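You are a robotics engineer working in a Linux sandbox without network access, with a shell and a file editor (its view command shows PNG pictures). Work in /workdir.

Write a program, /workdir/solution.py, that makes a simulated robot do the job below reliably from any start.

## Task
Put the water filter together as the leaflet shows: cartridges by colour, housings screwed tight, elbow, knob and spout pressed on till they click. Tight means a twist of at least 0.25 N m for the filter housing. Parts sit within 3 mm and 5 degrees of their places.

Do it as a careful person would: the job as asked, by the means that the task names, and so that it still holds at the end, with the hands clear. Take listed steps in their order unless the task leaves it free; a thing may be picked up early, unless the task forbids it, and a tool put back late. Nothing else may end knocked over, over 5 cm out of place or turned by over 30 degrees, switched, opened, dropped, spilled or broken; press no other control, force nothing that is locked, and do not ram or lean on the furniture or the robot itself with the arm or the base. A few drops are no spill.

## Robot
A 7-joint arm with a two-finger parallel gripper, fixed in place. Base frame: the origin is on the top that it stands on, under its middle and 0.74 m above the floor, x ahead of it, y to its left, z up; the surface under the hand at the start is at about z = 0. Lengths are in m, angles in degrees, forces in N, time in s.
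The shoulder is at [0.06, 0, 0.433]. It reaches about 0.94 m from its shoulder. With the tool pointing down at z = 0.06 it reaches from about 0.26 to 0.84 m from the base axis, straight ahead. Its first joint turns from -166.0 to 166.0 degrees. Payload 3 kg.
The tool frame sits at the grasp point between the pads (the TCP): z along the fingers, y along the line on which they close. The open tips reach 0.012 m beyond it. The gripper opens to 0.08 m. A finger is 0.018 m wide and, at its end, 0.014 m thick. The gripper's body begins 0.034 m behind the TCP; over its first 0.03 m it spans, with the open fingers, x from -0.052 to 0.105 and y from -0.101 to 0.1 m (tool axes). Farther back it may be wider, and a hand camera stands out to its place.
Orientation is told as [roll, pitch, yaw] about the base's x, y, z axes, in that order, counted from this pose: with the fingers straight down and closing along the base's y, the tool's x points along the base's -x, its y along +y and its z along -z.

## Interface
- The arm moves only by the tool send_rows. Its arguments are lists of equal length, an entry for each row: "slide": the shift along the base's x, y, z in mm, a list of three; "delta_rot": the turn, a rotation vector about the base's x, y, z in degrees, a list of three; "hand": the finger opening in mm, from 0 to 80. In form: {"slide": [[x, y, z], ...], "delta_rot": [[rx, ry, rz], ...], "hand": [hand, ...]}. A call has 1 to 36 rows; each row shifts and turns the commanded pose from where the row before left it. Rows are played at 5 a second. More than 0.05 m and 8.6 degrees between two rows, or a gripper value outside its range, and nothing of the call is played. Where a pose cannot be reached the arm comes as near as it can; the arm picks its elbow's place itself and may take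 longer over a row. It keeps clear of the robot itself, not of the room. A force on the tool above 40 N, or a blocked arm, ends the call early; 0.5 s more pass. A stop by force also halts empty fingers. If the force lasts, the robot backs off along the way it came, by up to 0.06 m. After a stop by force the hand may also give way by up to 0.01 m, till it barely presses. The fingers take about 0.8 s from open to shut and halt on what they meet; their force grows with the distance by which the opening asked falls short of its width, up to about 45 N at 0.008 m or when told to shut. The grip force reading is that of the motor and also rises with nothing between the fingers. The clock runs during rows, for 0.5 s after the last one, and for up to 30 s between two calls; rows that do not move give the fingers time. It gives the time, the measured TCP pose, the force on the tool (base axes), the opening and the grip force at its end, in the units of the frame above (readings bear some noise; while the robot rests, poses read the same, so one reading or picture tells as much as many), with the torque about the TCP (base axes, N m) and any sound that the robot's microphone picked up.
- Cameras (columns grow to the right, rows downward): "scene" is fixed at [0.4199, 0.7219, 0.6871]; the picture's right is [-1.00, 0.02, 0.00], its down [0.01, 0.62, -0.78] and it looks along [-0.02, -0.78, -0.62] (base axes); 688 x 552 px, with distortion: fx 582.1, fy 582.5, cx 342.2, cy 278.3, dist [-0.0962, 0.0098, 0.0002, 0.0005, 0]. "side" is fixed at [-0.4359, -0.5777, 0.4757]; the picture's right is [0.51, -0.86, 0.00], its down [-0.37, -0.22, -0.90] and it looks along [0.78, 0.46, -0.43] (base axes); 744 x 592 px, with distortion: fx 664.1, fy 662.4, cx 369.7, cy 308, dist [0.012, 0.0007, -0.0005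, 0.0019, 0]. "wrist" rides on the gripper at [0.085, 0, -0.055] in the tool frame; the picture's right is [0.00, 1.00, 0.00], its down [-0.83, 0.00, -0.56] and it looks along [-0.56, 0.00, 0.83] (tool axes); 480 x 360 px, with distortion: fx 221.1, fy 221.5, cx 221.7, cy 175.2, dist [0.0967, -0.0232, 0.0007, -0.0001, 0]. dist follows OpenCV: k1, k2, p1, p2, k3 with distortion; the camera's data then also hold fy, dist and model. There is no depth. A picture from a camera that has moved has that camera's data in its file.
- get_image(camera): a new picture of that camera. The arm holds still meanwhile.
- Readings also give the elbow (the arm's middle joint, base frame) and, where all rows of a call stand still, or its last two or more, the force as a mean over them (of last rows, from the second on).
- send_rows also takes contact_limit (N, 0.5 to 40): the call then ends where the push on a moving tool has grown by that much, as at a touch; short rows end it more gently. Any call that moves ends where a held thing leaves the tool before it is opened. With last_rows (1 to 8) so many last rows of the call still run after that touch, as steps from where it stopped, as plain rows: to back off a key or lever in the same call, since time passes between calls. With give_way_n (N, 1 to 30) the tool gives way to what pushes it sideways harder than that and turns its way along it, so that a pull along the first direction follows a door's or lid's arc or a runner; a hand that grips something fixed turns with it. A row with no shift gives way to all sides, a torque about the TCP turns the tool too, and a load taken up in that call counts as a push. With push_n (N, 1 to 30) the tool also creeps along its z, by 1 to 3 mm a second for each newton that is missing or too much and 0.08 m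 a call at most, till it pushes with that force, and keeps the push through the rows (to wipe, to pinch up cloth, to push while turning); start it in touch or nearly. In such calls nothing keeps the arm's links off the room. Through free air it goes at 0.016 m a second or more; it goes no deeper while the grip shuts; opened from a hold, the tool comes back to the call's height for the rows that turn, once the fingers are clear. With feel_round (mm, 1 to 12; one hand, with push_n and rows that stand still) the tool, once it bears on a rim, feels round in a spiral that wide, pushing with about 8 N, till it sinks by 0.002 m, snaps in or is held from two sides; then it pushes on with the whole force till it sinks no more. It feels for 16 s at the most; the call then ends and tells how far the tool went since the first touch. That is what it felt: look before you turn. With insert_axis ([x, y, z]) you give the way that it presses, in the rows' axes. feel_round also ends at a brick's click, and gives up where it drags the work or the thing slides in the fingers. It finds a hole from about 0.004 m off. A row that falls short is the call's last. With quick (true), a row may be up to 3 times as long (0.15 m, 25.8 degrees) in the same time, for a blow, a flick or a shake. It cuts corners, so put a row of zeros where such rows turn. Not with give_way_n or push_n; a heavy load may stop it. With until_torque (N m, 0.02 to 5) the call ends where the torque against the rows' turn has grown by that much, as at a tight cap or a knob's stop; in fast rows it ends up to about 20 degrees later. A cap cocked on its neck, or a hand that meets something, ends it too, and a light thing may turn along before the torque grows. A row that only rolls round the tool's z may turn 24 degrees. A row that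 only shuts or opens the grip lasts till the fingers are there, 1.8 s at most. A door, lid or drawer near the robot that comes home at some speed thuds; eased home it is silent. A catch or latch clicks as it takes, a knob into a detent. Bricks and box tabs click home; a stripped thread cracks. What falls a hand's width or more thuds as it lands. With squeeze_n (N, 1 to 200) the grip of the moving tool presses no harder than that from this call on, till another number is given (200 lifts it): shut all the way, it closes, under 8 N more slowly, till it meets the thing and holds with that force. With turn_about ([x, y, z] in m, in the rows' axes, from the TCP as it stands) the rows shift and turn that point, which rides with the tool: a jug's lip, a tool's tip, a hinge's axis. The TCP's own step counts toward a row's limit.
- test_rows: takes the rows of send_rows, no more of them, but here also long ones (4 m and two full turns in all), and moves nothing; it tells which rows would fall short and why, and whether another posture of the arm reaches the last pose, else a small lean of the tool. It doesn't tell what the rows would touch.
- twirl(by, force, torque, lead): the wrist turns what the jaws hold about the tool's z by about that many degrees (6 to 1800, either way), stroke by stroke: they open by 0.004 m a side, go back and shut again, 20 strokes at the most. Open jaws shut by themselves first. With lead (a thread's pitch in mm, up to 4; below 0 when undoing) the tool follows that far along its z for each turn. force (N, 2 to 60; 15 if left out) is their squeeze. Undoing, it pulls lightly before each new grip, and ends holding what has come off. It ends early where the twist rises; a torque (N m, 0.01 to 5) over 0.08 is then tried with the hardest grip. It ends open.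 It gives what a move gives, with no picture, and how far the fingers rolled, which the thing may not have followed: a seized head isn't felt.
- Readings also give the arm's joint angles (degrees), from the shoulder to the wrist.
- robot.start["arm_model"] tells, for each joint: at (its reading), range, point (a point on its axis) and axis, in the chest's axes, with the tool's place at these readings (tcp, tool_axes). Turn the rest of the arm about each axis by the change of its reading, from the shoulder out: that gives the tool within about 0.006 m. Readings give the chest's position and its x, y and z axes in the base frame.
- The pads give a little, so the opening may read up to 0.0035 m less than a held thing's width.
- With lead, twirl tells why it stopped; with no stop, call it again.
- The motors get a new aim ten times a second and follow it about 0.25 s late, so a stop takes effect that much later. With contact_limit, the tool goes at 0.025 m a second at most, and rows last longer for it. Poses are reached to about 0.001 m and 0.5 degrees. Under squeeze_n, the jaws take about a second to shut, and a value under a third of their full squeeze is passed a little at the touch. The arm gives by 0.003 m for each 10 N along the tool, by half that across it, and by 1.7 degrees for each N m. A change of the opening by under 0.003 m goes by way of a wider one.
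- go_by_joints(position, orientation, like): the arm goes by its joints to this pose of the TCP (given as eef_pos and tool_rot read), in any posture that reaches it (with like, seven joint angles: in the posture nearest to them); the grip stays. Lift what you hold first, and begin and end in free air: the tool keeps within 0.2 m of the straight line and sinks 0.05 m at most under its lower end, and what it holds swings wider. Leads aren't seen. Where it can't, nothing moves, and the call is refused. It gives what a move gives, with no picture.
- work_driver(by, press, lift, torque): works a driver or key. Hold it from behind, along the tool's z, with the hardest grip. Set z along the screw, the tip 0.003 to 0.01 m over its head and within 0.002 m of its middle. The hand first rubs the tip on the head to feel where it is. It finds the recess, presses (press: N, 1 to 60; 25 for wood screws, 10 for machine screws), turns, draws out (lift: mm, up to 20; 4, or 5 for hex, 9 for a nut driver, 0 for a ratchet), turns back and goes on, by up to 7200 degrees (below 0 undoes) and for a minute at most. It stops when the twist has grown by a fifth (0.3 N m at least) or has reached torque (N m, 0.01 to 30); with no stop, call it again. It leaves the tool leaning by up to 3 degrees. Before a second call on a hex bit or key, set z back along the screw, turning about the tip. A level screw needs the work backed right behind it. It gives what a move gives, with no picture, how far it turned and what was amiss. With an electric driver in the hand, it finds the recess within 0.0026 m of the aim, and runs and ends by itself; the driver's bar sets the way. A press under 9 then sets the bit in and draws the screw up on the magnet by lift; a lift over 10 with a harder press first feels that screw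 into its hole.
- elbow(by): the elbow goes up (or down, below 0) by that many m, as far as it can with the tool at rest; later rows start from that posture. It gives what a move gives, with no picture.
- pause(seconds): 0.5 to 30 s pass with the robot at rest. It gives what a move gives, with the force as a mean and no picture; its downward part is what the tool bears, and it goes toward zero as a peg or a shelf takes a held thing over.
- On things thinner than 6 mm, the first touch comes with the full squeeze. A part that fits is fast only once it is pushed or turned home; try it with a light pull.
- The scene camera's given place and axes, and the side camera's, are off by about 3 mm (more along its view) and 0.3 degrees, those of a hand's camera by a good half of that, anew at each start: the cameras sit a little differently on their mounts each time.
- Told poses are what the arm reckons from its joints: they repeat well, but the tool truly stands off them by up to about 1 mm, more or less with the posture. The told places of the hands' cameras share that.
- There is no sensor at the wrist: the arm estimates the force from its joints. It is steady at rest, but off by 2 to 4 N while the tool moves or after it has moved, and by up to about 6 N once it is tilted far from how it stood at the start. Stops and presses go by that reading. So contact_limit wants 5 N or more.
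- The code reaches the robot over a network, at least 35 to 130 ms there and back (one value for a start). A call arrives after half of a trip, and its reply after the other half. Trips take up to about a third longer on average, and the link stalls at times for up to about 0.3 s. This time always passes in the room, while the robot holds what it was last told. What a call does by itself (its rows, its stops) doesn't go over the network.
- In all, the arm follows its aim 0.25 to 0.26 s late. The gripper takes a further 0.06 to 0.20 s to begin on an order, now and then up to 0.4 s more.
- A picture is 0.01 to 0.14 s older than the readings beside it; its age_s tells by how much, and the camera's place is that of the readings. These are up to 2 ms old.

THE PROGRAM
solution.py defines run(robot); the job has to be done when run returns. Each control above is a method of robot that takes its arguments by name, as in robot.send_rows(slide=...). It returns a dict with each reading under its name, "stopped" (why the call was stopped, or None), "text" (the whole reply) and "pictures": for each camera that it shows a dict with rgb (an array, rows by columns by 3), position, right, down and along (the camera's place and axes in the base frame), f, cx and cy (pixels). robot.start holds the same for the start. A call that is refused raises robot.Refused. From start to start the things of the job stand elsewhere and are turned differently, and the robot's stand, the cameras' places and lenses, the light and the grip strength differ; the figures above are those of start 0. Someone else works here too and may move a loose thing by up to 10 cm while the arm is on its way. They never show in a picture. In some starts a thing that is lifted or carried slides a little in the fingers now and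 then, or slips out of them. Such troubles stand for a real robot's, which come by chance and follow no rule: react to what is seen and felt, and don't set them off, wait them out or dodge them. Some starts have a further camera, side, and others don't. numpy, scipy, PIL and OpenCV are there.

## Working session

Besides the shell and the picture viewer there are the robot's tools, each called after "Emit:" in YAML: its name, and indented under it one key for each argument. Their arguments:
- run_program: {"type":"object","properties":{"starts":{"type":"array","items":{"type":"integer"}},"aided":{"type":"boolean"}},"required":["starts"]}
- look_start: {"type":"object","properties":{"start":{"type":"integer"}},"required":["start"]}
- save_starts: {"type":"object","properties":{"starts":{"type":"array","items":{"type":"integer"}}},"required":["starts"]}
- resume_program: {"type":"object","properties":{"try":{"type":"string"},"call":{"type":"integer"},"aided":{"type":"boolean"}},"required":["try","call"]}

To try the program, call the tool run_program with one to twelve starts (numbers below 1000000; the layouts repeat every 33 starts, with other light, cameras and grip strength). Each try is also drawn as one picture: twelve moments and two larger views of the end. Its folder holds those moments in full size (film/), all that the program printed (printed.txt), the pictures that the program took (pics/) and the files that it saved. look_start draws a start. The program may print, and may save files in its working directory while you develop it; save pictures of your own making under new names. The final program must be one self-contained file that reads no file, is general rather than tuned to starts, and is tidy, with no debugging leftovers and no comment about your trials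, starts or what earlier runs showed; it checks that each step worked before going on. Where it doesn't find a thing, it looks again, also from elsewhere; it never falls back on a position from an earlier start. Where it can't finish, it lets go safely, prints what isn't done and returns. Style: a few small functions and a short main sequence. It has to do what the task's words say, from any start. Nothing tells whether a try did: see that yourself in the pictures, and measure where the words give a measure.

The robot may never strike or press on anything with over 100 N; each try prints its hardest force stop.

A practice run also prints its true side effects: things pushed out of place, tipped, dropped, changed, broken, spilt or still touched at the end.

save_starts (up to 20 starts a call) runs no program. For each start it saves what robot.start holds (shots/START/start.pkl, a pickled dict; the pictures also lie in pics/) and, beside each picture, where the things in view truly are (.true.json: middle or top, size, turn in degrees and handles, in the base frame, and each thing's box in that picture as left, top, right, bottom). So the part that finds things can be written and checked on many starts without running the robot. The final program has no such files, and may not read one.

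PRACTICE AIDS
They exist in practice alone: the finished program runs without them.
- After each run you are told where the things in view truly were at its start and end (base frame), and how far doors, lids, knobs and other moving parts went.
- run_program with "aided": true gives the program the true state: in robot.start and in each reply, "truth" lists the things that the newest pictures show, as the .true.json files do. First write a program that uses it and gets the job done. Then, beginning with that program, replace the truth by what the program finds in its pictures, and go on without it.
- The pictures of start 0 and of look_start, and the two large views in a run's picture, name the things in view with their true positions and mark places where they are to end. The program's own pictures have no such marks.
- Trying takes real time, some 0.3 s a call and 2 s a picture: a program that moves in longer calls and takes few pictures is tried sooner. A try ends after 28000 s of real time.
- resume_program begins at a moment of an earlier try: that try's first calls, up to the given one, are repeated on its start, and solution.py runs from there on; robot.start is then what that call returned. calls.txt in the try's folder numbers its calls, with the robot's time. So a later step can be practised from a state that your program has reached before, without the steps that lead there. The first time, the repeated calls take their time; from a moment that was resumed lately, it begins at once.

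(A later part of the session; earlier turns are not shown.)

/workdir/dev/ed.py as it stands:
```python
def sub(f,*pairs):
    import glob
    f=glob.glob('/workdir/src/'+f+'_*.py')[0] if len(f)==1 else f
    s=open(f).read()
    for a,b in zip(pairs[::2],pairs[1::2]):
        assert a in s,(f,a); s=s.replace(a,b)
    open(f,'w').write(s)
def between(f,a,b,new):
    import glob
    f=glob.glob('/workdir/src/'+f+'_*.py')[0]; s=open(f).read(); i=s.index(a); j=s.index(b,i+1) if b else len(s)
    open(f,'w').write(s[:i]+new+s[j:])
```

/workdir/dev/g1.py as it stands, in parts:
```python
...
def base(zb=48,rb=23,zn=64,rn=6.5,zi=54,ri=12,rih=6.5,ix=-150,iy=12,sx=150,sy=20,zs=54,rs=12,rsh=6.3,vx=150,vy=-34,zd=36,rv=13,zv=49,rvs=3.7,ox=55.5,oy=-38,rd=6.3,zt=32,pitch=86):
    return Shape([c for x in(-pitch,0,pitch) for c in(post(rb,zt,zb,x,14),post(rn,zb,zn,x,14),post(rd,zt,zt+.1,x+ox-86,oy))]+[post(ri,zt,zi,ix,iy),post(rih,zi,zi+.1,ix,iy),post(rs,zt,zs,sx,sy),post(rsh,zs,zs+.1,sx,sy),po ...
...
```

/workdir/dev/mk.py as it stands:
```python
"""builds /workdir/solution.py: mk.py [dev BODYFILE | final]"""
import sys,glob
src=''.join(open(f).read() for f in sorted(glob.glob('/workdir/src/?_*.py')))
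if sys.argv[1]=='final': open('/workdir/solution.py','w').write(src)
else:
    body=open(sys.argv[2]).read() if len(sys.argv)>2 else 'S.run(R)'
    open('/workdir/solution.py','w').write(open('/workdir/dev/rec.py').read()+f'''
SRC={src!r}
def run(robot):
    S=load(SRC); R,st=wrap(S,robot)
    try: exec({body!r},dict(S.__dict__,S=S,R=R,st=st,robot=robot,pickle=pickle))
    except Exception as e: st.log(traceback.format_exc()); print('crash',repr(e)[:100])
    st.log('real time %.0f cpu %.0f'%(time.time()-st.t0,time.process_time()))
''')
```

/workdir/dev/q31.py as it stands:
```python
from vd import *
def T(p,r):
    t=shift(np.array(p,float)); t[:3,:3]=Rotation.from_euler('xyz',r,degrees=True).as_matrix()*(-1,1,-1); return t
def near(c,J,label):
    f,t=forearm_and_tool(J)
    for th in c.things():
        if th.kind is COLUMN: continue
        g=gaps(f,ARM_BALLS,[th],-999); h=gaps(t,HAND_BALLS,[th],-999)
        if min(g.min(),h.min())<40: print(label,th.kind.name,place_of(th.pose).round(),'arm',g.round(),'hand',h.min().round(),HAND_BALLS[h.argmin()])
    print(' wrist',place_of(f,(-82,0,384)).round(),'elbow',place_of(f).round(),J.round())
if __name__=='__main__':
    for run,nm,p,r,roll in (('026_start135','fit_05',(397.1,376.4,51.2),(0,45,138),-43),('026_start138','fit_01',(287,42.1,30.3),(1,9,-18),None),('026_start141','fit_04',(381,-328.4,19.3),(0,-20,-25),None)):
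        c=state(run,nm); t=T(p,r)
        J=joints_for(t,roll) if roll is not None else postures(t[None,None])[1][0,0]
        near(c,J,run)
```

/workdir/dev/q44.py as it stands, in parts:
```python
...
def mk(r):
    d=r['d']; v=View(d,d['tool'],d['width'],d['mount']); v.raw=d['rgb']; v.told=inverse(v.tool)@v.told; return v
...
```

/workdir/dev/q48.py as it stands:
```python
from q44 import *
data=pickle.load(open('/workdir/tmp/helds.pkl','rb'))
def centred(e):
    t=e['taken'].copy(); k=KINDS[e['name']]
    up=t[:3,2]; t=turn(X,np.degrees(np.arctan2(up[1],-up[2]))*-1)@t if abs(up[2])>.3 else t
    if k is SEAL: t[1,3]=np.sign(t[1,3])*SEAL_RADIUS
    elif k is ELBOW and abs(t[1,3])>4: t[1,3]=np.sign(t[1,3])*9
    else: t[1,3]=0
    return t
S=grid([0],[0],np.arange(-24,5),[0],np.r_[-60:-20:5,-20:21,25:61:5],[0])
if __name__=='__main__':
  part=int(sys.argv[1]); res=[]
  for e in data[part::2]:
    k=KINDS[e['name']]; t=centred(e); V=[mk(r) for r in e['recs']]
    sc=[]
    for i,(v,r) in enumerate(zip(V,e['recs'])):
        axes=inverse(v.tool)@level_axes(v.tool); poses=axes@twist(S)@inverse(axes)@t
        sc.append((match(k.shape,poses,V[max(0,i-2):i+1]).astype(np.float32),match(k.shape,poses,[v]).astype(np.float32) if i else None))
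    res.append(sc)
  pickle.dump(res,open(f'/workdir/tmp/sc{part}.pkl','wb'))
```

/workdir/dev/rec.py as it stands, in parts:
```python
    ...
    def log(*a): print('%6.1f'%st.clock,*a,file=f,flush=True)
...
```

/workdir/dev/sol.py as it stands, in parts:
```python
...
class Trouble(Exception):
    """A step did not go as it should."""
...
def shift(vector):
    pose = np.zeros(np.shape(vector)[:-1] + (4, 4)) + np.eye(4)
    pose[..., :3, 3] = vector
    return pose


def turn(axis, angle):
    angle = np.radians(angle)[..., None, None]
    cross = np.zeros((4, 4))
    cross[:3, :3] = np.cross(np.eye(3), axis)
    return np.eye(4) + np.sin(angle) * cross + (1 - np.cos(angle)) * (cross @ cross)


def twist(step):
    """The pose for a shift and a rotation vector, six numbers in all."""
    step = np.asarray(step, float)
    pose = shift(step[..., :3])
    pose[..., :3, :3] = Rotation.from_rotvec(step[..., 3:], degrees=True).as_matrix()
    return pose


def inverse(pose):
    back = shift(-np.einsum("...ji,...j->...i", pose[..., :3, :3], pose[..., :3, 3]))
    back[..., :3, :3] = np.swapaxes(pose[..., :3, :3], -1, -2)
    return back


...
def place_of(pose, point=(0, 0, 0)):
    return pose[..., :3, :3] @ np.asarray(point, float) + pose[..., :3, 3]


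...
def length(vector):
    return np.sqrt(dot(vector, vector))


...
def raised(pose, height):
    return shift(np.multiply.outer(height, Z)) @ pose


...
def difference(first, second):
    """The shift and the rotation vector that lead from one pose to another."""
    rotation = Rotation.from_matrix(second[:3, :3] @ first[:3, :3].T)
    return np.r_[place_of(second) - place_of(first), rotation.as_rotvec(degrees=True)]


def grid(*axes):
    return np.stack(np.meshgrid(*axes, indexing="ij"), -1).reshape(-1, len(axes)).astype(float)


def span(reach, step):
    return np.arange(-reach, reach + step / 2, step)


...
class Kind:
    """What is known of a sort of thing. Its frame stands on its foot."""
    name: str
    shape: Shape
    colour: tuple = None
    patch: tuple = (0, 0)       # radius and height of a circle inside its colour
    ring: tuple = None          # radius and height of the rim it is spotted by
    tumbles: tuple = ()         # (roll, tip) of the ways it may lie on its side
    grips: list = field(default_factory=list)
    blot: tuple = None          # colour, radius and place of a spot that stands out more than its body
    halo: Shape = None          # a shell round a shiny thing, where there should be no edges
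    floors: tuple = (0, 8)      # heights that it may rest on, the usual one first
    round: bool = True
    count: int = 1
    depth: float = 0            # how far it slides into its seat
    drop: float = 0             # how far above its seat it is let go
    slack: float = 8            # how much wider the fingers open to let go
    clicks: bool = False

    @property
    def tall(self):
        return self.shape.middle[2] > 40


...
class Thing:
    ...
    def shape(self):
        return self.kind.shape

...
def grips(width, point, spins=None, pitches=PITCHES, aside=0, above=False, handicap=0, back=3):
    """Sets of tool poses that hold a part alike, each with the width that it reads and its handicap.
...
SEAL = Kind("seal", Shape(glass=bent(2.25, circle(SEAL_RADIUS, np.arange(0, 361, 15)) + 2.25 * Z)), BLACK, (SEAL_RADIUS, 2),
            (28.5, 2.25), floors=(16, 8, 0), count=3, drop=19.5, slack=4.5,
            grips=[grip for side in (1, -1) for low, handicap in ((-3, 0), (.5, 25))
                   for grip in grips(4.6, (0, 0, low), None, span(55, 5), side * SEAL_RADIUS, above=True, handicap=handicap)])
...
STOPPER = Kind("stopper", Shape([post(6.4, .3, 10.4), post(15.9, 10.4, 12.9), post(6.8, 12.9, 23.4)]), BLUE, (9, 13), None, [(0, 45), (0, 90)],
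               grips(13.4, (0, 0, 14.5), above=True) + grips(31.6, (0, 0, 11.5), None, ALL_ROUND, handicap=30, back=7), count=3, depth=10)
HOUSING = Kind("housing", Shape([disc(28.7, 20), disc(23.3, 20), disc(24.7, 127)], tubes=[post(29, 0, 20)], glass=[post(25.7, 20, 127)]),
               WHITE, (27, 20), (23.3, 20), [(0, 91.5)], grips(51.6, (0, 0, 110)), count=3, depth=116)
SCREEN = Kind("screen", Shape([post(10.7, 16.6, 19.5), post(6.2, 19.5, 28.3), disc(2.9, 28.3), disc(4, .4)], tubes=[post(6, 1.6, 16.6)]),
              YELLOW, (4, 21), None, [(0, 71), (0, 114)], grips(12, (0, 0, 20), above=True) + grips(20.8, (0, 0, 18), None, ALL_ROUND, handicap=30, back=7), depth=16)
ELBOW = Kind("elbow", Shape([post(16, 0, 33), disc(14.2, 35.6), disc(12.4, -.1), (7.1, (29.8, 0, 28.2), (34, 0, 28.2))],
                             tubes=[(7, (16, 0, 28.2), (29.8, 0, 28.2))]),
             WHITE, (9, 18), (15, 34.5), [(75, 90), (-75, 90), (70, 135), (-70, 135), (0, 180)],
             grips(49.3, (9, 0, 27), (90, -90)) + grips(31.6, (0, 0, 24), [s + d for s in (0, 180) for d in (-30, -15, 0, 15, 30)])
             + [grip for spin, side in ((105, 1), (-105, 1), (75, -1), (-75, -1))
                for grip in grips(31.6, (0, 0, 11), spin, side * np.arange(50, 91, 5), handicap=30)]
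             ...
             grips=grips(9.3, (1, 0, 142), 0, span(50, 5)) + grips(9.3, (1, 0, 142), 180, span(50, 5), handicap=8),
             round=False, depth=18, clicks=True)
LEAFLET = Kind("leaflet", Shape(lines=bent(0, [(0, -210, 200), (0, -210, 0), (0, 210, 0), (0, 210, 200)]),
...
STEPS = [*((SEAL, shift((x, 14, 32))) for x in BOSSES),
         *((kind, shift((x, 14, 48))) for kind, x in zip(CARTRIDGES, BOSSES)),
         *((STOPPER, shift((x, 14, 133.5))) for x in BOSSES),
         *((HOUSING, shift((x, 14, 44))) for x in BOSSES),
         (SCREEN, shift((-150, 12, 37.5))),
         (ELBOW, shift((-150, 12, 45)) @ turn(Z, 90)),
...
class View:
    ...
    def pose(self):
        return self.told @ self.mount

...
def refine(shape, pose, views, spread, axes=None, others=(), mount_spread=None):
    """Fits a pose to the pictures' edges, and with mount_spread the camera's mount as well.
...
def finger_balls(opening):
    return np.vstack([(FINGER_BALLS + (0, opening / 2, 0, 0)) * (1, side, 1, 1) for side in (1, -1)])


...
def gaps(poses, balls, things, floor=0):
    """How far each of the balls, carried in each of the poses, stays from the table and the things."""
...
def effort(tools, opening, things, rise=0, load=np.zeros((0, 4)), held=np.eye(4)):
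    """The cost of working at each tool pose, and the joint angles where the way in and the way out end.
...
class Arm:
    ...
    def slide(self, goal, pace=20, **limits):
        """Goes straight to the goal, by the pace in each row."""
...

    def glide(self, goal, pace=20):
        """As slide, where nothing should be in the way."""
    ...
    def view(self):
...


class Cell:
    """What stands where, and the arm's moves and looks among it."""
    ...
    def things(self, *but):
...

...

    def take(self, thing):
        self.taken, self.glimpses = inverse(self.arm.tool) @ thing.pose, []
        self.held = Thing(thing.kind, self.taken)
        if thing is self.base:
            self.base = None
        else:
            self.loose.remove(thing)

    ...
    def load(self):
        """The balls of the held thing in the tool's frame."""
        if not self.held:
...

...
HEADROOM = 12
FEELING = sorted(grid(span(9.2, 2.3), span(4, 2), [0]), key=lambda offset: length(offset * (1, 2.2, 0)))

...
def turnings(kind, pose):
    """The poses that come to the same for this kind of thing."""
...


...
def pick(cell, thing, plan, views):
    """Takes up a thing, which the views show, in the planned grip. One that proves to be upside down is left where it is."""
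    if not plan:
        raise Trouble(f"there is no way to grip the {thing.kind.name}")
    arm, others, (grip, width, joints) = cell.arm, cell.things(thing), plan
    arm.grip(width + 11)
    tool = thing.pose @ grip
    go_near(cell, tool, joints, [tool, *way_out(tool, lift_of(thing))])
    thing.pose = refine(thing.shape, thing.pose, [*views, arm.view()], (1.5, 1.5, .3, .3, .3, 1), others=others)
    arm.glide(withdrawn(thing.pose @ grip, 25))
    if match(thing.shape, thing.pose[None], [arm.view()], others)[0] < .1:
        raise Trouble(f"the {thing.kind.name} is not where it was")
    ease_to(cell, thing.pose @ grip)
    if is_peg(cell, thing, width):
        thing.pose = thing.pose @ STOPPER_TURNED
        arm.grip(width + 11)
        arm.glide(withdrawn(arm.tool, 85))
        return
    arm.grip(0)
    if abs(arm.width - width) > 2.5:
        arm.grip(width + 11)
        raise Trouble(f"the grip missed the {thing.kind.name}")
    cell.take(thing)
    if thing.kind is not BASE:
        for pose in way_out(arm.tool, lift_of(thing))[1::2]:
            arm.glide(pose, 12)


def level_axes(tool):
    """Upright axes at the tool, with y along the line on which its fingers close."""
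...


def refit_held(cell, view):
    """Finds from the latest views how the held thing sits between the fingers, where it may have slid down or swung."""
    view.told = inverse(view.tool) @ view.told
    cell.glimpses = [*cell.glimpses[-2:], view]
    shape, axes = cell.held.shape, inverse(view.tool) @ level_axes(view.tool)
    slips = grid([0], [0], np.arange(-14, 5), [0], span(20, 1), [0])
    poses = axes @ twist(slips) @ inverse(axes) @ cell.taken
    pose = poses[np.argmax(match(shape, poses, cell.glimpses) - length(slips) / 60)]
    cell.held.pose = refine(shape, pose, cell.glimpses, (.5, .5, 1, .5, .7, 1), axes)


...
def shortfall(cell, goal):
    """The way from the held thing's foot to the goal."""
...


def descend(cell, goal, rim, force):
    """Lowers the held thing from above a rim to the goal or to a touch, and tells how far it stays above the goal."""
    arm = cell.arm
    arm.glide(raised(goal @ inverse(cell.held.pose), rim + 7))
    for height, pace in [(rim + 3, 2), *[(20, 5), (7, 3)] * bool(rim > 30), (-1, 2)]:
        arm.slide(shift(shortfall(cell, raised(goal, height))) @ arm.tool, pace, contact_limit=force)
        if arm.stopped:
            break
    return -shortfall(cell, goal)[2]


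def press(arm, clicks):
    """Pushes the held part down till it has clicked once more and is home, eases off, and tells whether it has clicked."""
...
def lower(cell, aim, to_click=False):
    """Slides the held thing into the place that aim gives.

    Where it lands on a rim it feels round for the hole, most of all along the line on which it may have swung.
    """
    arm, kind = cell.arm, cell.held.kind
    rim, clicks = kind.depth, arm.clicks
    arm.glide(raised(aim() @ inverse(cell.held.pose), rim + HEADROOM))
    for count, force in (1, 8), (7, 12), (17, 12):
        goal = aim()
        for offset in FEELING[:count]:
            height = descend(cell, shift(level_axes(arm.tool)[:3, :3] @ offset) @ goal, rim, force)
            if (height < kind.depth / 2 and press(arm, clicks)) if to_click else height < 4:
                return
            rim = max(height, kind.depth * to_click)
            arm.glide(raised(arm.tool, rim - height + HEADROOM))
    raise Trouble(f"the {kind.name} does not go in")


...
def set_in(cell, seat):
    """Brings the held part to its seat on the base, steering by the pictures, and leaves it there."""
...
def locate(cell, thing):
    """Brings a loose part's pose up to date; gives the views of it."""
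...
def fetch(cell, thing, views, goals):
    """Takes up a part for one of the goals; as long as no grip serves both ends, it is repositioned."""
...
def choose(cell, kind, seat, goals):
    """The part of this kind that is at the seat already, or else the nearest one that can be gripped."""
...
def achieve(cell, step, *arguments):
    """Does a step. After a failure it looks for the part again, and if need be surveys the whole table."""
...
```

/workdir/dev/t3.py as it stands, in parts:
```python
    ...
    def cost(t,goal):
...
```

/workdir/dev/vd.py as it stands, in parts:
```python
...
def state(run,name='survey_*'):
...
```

View /workdir/tmp/a.png

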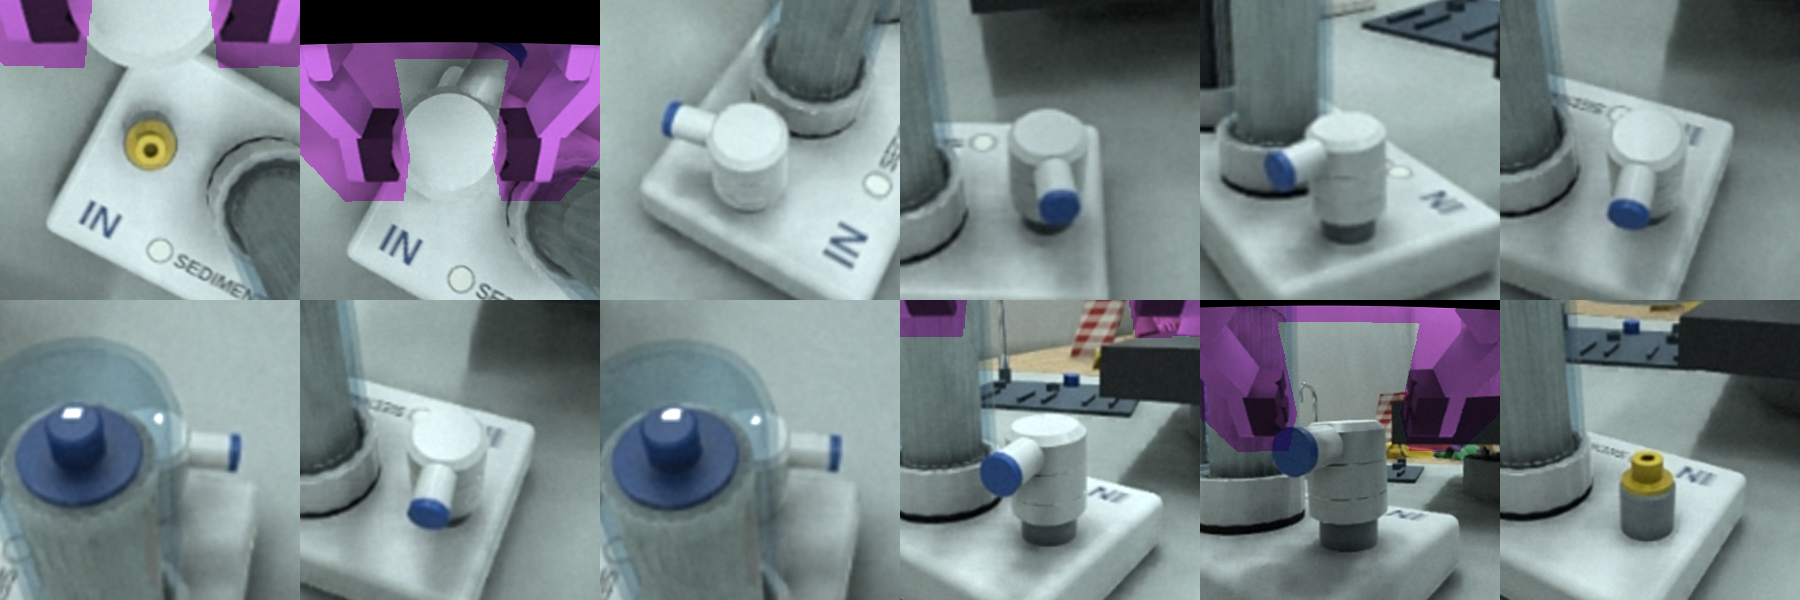

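```bash
cd /workdir; cat src/e_reach.py
```

```text
# ---------------------------------------------------------------- reaching

SHOULDER, UPPER_ARM, FOREARM, WRIST = np.array([(60, 0, 433), (82.5, 0, 316), (-82.5, 0, 384), (88, 0, -207)])
LOWEST, HIGHEST = np.array([(-164, -99, -164, 32, -164, -33, -209), (164, 99, 164, 174, 164, 179, 119)])
CAMERA = shift((85, 0, -55)) @ turn(Y, -34)
BLOCKED = 100       # costs from here on mean that it can't be done

# Balls (x, y, z, radius) that fill a finger, the rest of the hand, the forearm and its turning end.
FINGER_BALLS = np.array([(x, y, 12.3, 0) for x in (-9, 9) for y in (0, 13)]
                        + [(-2, 7, 4.5, 7), (2, 7, 4.5, 7), (0, 9.5, -8, 9), (0, 16, -23, 10)])
HAND_BALLS = np.array([(0, y, -56, 23) for y in span(82, 20.5)] + [(0, y, -92, 33) for y in span(70, 28)]
                      + [(x, y, z, 14) for x in (80, 95) for y in (-5, 5) for z in (-58, -76)]
                      + [(50, 0, -72, 18), (-42, 0, -57, 16), (-42, 0, -75, 16), (0, 0, -148, 54), (0, 0, -205, 60)]
                      + [(-20, -68, -119, 23), (20, -68, -119, 23), (0, -45, -125, 36)])
ARM_BALLS = np.array([(0, 0, 0, 80), (-82, 0, 100, 70), (-82, 0, 200, 75), (-82, 0, 300, 75)])
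WRIST_BALLS = np.array([(0, 0, 0, 72), (0, 75, 0, 62), (0, 88, -80, 40)])


def finger_balls(opening):
    return np.vstack([(FINGER_BALLS + (0, opening / 2, 0, 0)) * (1, side, 1, 1) for side in (1, -1)])


def forearm_and_tool(joints):
    q = np.moveaxis(joints, -1, 0)
    forearm = shift(SHOULDER) @ turn(Z, q[0]) @ turn(Y, q[1]) @ turn(Z, q[2]) @ shift(UPPER_ARM) @ turn(Y, q[3])
    wrist = forearm @ shift(FOREARM) @ turn(Z, q[4]) @ turn(Y, q[5] - 180)
    return forearm, wrist @ shift(WRIST) @ turn(Z, -q[6]) @ turn(Y, 180)


def joints_for(tool, roll):
    """The joint angles that reach a pose with the last joint at roll; nan where there are none."""
    wrist = tool @ turn(Y, 180) @ turn(Z, roll) @ shift(-WRIST)
    way = -place_of(inverse(wrist), SHOULDER)
    upper, fore = length(UPPER_ARM), length(FOREARM)
    with np.errstate(invalid="ignore"):
        bend = np.degrees(np.arccos((length(way) ** 2 - upper ** 2 - fore ** 2) / (2 * upper * fore))
                          + np.arcsin(UPPER_ARM[0] / upper) - np.arcsin(FOREARM[0] / fore))
        bent_way = place_of(turn(Y, -bend), UPPER_ARM) + FOREARM
        nod = np.degrees(np.arctan2(-way[..., 0], way[..., 2]) - np.arccos(bent_way[..., 2] / length(way[..., ::2])))
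    swing = heading((turn(Y, nod)[..., :3, :3] @ way[..., None])[..., 0] * bent_way[..., :1] * (1, -1, 1))
    shoulder = wrist @ turn(Y, -nod) @ turn(Z, -swing) @ turn(Y, -bend)
    side = np.where(shoulder[..., 2, :1] > 0, -1, 1)
    return np.stack(np.broadcast_arrays(heading(side * shoulder[..., :3, 2]), side[..., 0] * lean(shoulder),
                                        heading(side * shoulder[..., 2, :2] * (-1, 1)), bend, swing, (nod + 270) % 360 - 90, roll), -1)


def postures(tools):
    """For each row of tool poses: the least strain with which the arm passes them, and its joint angles."""
    joints = joints_for(tools[:, None], np.arange(LOWEST[6] + 4, HIGHEST[6], 6.)[:, None])
    margin = np.minimum(joints - LOWEST, HIGHEST - joints)
    strain = (np.where(margin > 1.5, 3 * np.exp(-np.abs(margin) / 5), BLOCKED).sum(-1)
              + np.nan_to_num((joints[..., 2] / 60) ** 2 + (joints[..., 4] / 70) ** 2)).max(-1)
    return strain.min(1), joints[np.arange(len(tools)), strain.argmin(1)]


def gaps(poses, balls, things, floor=0):
    """How far each of the balls, carried in each of the poses, stays from the table and the things."""
    centres = apply(poses, balls[:, :3])
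    radii = np.broadcast_to(balls[:, 3], centres.shape[:-1])
    gap = centres[..., 2] - radii - floor
    for thing in things:
        near = length(centres - thing.middle) < thing.shape.bound + radii + 40
        gap[near] = np.minimum(gap[near], thing.shape.distance(apply(inverse(thing.pose), centres[near])) - radii[near])
    return gap


def crowding(poses, balls, things, least, comfort, floor=0):
    """A cost that is small where the balls stay clear by more than the comfort, and rises steeply as they come to the least gap."""
    gap = gaps(poses, balls, things, floor).min(-1, initial=1e3)
    spare = (gap - least) / comfort
    return np.where(spare < 0, BLOCKED + least - gap, 4 * np.exp(-np.abs(spare)) + 20 * np.exp(-8 * np.abs(spare)))


def arm_crowding(joints, things):
    forearm, things = forearm_and_tool(joints)[0], [thing for thing in things if thing.kind is not COLUMN]
    return np.maximum(crowding(forearm, ARM_BALLS, things, 2, 14),
                      crowding(forearm @ shift(FOREARM) @ turn(Z, joints[..., 4]), WRIST_BALLS, things, 4, 18))


def way_in(tools):
    """The open hand comes and goes along its fingers."""
    return withdrawn(tools[..., None, :, :], [0, 12, 30, 55, 85])


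def way_out(tools, rise):
    """With a part, the hand first rises and then backs away."""
    return withdrawn(raised(tools[..., None, :, :], [rise / 2, rise, rise, rise]), [0, 0, 35, 70])


def effort(tools, opening, things, rise=0, load=np.zeros((0, 4)), held=np.eye(4)):
    """The cost of working at each tool pose, and the joint angles where the way in and the way out end.

    The load is the balls of a part, and held its pose in the hand.
    """
    cost, ends = np.full(len(tools), 1. * BLOCKED), np.zeros((len(tools), 2, 7))
    free = np.flatnonzero(gaps(tools, np.vstack([finger_balls(opening), HAND_BALLS]), []).min(-1) > .3)
    if len(free):
        come, leave = way_in(tools[free]), way_out(tools[free], rise)
        cost[free] = (crowding(come, finger_balls(opening), things, .3, 2).max(1)
                      + crowding(np.concatenate([come, leave], 1), HAND_BALLS, things, .5, 11).max(1)
                      + crowding(leave[:, 2:] @ np.broadcast_to(held, tools.shape)[free, None], load, things, 2, 5).max(1))
        free = free[cost[free] < BLOCKED]
    if len(free):
        come, leave = way_in(tools[free]), way_out(tools[free], rise)
        strain, joints = postures(np.stack([come[:, -1], leave[:, -1], tools[free]], 1))
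        cost[free] += strain + arm_crowding(np.nan_to_num(joints), things).max(1) + ((180 - lean(tools[free])) / 45) ** 2
        ends[free] = joints[:, :2]
    return cost, ends


def heights_over(joints):
    """Postures above this one with the tool turned alike, and last the folded arm."""
    tool = forearm_and_tool(joints)[1]
    rises = joints_for(raised(tool, [45, 90, 150, 220]), joints[6])
    lifts = np.array([(0, -a, 0, -b, 0, a + b, 0) for a in (0, 10, 22, 40) for b in (0, 14, 32)])
    folded = heading(place_of(tool) - SHOULDER), -25, 0, 135, 0, 70, joints[6]
    return np.vstack([rises[np.abs(rises - joints).max(1) < 50], joints + lifts[1:], folded])


def leg_costs(starts, ends, balls, things, ceiling):
    """The cost of going straight by the joints from each start to each end. A tight spot may always be left."""
    change = ends - starts[:, None]
    size = np.abs(change * (1, 1, 1, 1, .6, .6, .3)).max(-1)
    shares = np.linspace(0, 1, 2 + int(size.max() / 2.5))
    joints = starts[:, None, None] + change[:, :, None] * shares[:, None]
    tools = forearm_and_tool(joints)[1]
    crowd = crowding(tools, balls, things, 2, 14) + arm_crowding(joints, things)
    crowd = np.where(crowd <= crowd[..., :1], np.minimum(crowd, 15), crowd)[..., 1:]
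    height = np.maximum(tools[..., 2, 3].max(-1) - ceiling, 0)
    return (size > 0) * (.3 + size / 60 + height / 120 + 3 * crowd.max(-1) + crowd.mean(-1) * size / 8)


def route(start, goal, balls, things, ceiling):
    """The postures to pass on the way to the goal, rather below the ceiling. Where the plain ways are tight, others are tried at random."""
    dice, least, best = np.random.default_rng(0), 3 * BLOCKED, None
    for spread in (0, 5, 10, 10, 20, 20):
        ups, downs = (np.vstack([end, np.clip(dice.normal(heights_over(end), spread), LOWEST + 8, HIGHEST - 8)]) for end in (start, goal))
        cost = (leg_costs(start[None], ups, balls, things, ceiling).T + leg_costs(ups, downs, balls, things, ceiling)
                + leg_costs(downs, goal[None], balls, things, ceiling).T)
        up, down = np.unravel_index(cost.argmin(), cost.shape)
        if cost[up, down] < least:
            least, best = cost[up, down], [ups[up]] * bool(up) + [downs[down]] * bool(down) + [goal]
        if least < 20 + 3 * spread:
            break
    if not best:
        raise Trouble("there is no free way for the arm")
    return best
```

```bash
cd /workdir/dev; cat > q52.py <<'E'
from vd import *
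from q31 import T
for run,st,p,r,th,seat,w,g in (('027_start149','fit_01',(310.2,-26.4,27.0),(0,-20,-169),(313.8,-51.6,15.9),1,5.5,(-3.5,26,11.7)),('027_start153','fit_02',(269.5,-77.4,28.6),(0,20,-7),(264.7,-102.1,16.3),2,4.8,(5.6,25.7,11.7))):
    c=state(run,st); held=inverse(T(p,r))@shift(th); goals=turnings(SEAL,raised(c.base.pose@STEPS[seat][1],SEAL.drop))
    print(place_of(held),place_of(c.base.pose))
    for dz in (0,.5,1,1.5):
      for op in (9.1,w+4.5):
        tools=raised(goals@inverse(held),dz); cost,_=effort(tools,op,c.things(),12,SEAL.shape.balls,held); k=cost.argmin()
        print(dz,op,'%.1f'%cost.min(),'fingers',gaps(tools,finger_balls(op),c.things()).min(1).max().round(2),end=' | ')
      print()
E
OMP_NUM_THREADS=1 timeout 100 python3 q52.py
```

```text
[ 2.6  25.42 10.87] [347.4  214.08   0.29]
0 9.1 14.2 fingers 0.47 | 0 10.0 100.3 fingers 0.22 | 
0.5 9.1 8.4 fingers 0.67 | 0.5 10.0 100.3 fingers 0.22 | 
1 9.1 8.4 fingers 0.67 | 1 10.0 100.3 fingers 0.22 | 
1.5 9.1 8.4 fingers 0.67 | 1.5 10.0 100.3 fingers 0.22 | 
[ -2.56 -25.1   12.16] [219.24 317.44   0.05]
0 9.1 20.5 fingers 0.35 | 0 9.3 100.3 fingers 0.25 | 
0.5 9.1 20.5 fingers 0.35 | 0.5 9.3 100.3 fingers 0.25 | 
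1 9.1 20.5 fingers 0.35 | 1 9.3 100.2 fingers 0.25 | 
1.5 9.1 20.5 fingers 0.35 | 1.5 9.3 100.2 fingers 0.25 | 
```

```bash
cd /workdir/dev; cat > q53.py <<'E'
from q48 import *
import collections
E=collections.defaultdict(list)
for e in data:
    k=KINDS[e['name']]; r=e['recs'][0]
    if not r['t']: continue
    v=mk(r); t=centred(e); axes=inverse(v.tool)@level_axes(v.tool)
    P=refine(k.shape,t,[v],(.5,.5,1,.5,.7,1),axes); Q=refine(k.shape,t,[v],(.5,2,1,.5,.7,1),axes)
    s=np.sign(t[1,3]) if k is SEAL else 1
    c=k.shape.middle*(Z if k.round else 1)
    E[e['name'].split()[-1]].append(s*(np.array([place_of(e['taken'],c)[1],place_of(P,c)[1],place_of(Q,c)[1],place_of(inverse(v.tool),np.array(r['t']['centre'])*1000)[1]])-place_of(t,c)[1]))
for k,v in E.items(): print(k,len(v),'taken/fit/loosefit/true',np.median(v,0),np.std(v,0))
E
OMP_NUM_THREADS=1 timeout 100 python3 q53.py
```

```text
seal 23 taken/fit/loosefit/true [ 0.19 -0.3  -0.97 -0.65] [0.45 0.31 0.72 1.02]
cartridge 20 taken/fit/loosefit/true [-0.08  0.21  0.36 -0.11] [0.44 0.31 0.48 0.4 ]
stopper 18 taken/fit/loosefit/true [ 0.08  0.02  0.59 -0.07] [0.54 0.2  0.61 0.61]
housing 15 taken/fit/loosefit/true [ 0.18  0.09  0.23 -0.07] [0.52 0.49 0.78 0.57]
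screen 22 taken/fit/loosefit/true [-0.04  0.16  0.2   0.03] [0.43 0.25 0.4  0.59]
elbow 18 taken/fit/loosefit/true [0.32 0.26 0.4  1.92] [0.43 0.45 0.62 5.49]
spout 22 taken/fit/loosefit/true [ 0.1   0.4   0.36 -0.  ] [0.77 0.57 0.57 0.91]
knob 1 taken/fit/loosefit/true [-0.32  0.16  0.19  0.35] [0. 0. 0. 0.]
```

```bash
cd /workdir/dev; cp -r ../src ../src_backup_0445; python3 - <<'E'
from ed import *
sub('b','''    slack: float = 8            # how much wider the fingers open to let go
''','''    slack: float = 8            # how much wider the fingers open to let go
    play: float = 2.3           # how far off its seat it still slides in
''',
'''handicap=30, back=7), depth=16)
ELBOW''','''handicap=30, back=7),
              depth=16, play=1.5)
ELBOW''',
'''round=False, depth=18, clicks=True)''','''round=False, depth=18, play=1.5, clicks=True)''',
'''             grips(49.3, (9, 0, 27), (90, -90)) + grips(31.6, (0, 0, 24), [s + d for s in (0, 180) for d in (-30, -15, 0, 15, 30)])
''','''             grips(49.3, (9, 0, 27), (90, -90)) + grips(31.6, (0, 0, 24), (0, 15, -15, 180, 165, -165))
             + [grip for spin, side in ((30, 1), (-30, 1), (150, -1), (-150, -1)) for pitch in PITCHES
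                for grip in grips(31.6, (0, 0, 24), spin, [pitch], handicap=25 * (side * pitch > 25))]
''')
sub('g','''    def take(self, thing):
        self.taken, self.glimpses = inverse(self.arm.tool) @ thing.pose, []
''','''    def take(self, thing, grip):
        """The closing pads have centred the thing; in the other ways it sits as the hand met it."""
        miss = difference(np.eye(4), inverse(self.arm.tool) @ thing.pose @ grip)
        self.taken, self.glimpses = twist(miss * (1, 0, 1, 0, 1, 1)) @ inverse(grip), []
''')
sub('i','''FEELING = sorted(grid(span(9.2, 2.3), span(4, 2), [0]), key=lambda offset: length(offset * (1, 2.2, 0)))''',
'''FEELING = np.array(sorted(grid(span(4, 1), span(1.8, .9), [0]), key=lambda offset: length(offset * (1, 2.2, 0))))''',
'''    cell.take(thing)''','''    cell.take(thing, grip)''',
'''    view.told = inverse(view.tool) @ view.told
''','''    if cell.held.kind is SPOUT and cell.glimpses:
        return
    view.told = inverse(view.tool) @ view.told
''',
'''np.arange(-14, 5)''','''np.arange(-22, 5)''',
'''- length(slips) / 60)]''','''- np.minimum(length(slips), 13) / 60)]''',
'''def descend(cell, goal, rim, force):''','''def true_up(cell, goal, beside):
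    """Chrome shows poorly how far the spout has swung, so its peg is swung to a known place: beside its socket, touching it."""
    arm = cell.arm
    for behind, height in (beside + 15, 35), (beside + 15, 8), (beside - 8, 8):
        arm.slide(goal @ shift((-behind, 0, height)) @ inverse(cell.held.pose), 3, contact_limit=12)
        if arm.stopped:
            raise Trouble("something is in the spout's way")
    poses = turn(Y, span(10, .1)) @ cell.held.pose
    cell.held.pose = poses[np.abs(place_of(inverse(goal) @ arm.tool @ poses, 9 * Z)[:, 0] + beside).argmin()]
    for behind in beside + 5, 0:
        arm.glide(goal @ shift((-behind, 0, 35)) @ inverse(cell.held.pose), 8)


def descend(cell, goal, rim, force, pace):''',
'''    for height, pace in [(rim + 3, 2), *[(20, 5), (7, 3)] * bool(rim > 30), (-1, 2)]:
        arm.slide(shift(shortfall(cell, raised(goal, height))) @ arm.tool, pace, contact_limit=force)''',
'''    for height, step in [(rim + 3, 2), *[(20, 5), (7, 3)] * bool(rim > 30), (-1, pace)]:
        arm.slide(shift(shortfall(cell, raised(goal, height))) @ arm.tool, step, contact_limit=force)''',
'''    for count, force in (1, 8), (7, 12), (17, 12):
        goal = aim()
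        for offset in FEELING[:count]:
            height = descend(cell, shift(level_axes(arm.tool)[:3, :3] @ offset) @ goal, rim, force)
            if (height < kind.depth / 2 and press(arm, clicks)) if to_click else height < 4:
                return
''','''    for count, force, pace in (1, 8, 2), (7, 10, 1.3), (17, 12, 1.3):
        goal = aim()
        if kind is SPOUT:
            true_up(cell, goal, 18 if to_click else 16.2)
        for offset in FEELING[:count] * kind.play:
            height = descend(cell, shift(level_axes(arm.tool)[:3, :3] @ offset) @ goal, rim, force, pace)
            if height < np.clip(kind.depth / 2, 6, 24) and (not to_click or press(arm, clicks)):
                cell.held.pose = inverse(arm.tool) @ raised(arm.tool @ cell.held.pose, -height * (height > 6))
                return
''')
E
grep -n "cell.take\|\.take(" ../src/*; cat > x4.py <<'E'
# screen repeats, then spout true-up trials
cell=S.Cell(R); st.most=10
S.achieve(cell,S.make_room)
cell.fitted=[S.Thing(k,s.copy()) for k,s in S.STEPS[:12]]
kind,seat=S.STEPS[12]
for rep in range(4):
    goals=S.turnings(kind,cell.base.pose@seat)
    thing=S.choose(cell,kind,seat,goals); views=S.locate(cell,thing)
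    S.fetch(cell,thing,views,goals); S.set_in(cell,seat)
S.achieve(cell,S.fit,kind,seat)
S.achieve(cell,S.fit,*S.STEPS[13]); S.achieve(cell,S.fit,*S.STEPS[14])
tu=S.true_up; done=[]
def trial(cell,goal,beside,S=S,st=st,tu=tu,done=done):
    tu(cell,goal,beside)
    if done: return
    done.append(1)
    for d in (0,1.5,-1.5,2.5,-2.5):
        arm=cell.arm; g=goal@S.shift((d,0,12))
        h=S.descend(cell,g,6,8,2); off=S.place_of(S.inverse(goal)@arm.tool@cell.held.pose)
        st.log('PECK',d,'height %.1f'%(h+12),'off %.1f %.1f'%tuple(off[:2]))
        arm.glide(S.raised(arm.tool,22))
        if d!=-2.5:
            cell.held.pose=S.turn(S.Y,0)@cell.held.pose
            b=beside
            for behind,height in (b+8,35),(b+8,8),(b-4.5,8): arm.slide(goal@S.shift((-behind,0,height))@S.inverse(cell.held.pose),3,contact_limit=12)
            poses=S.turn(S.Y,S.span(10,.1))@cell.held.pose
            cell.held.pose=poses[S.np.abs(S.place_of(S.inverse(goal)@arm.tool@poses,9*S.Z)[:,0]+b).argmin()]
            for behind in b+5,0: arm.glide(goal@S.shift((-behind,0,35))@S.inverse(cell.held.pose),8)
S.true_up=trial
S.achieve(cell,S.fit,*S.STEPS[15])
print('done')
E
cd ..; python3 dev/mk.py dev dev/x4.py; python3 -c "import solution; solution.load(solution.SRC)"
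```

```text
../src/i_handling.py:99:    cell.take(thing, grip)
../src/i_handling.py:118:    poses = axes @ twist(slips) @ inverse(axes) @ cell.taken
```

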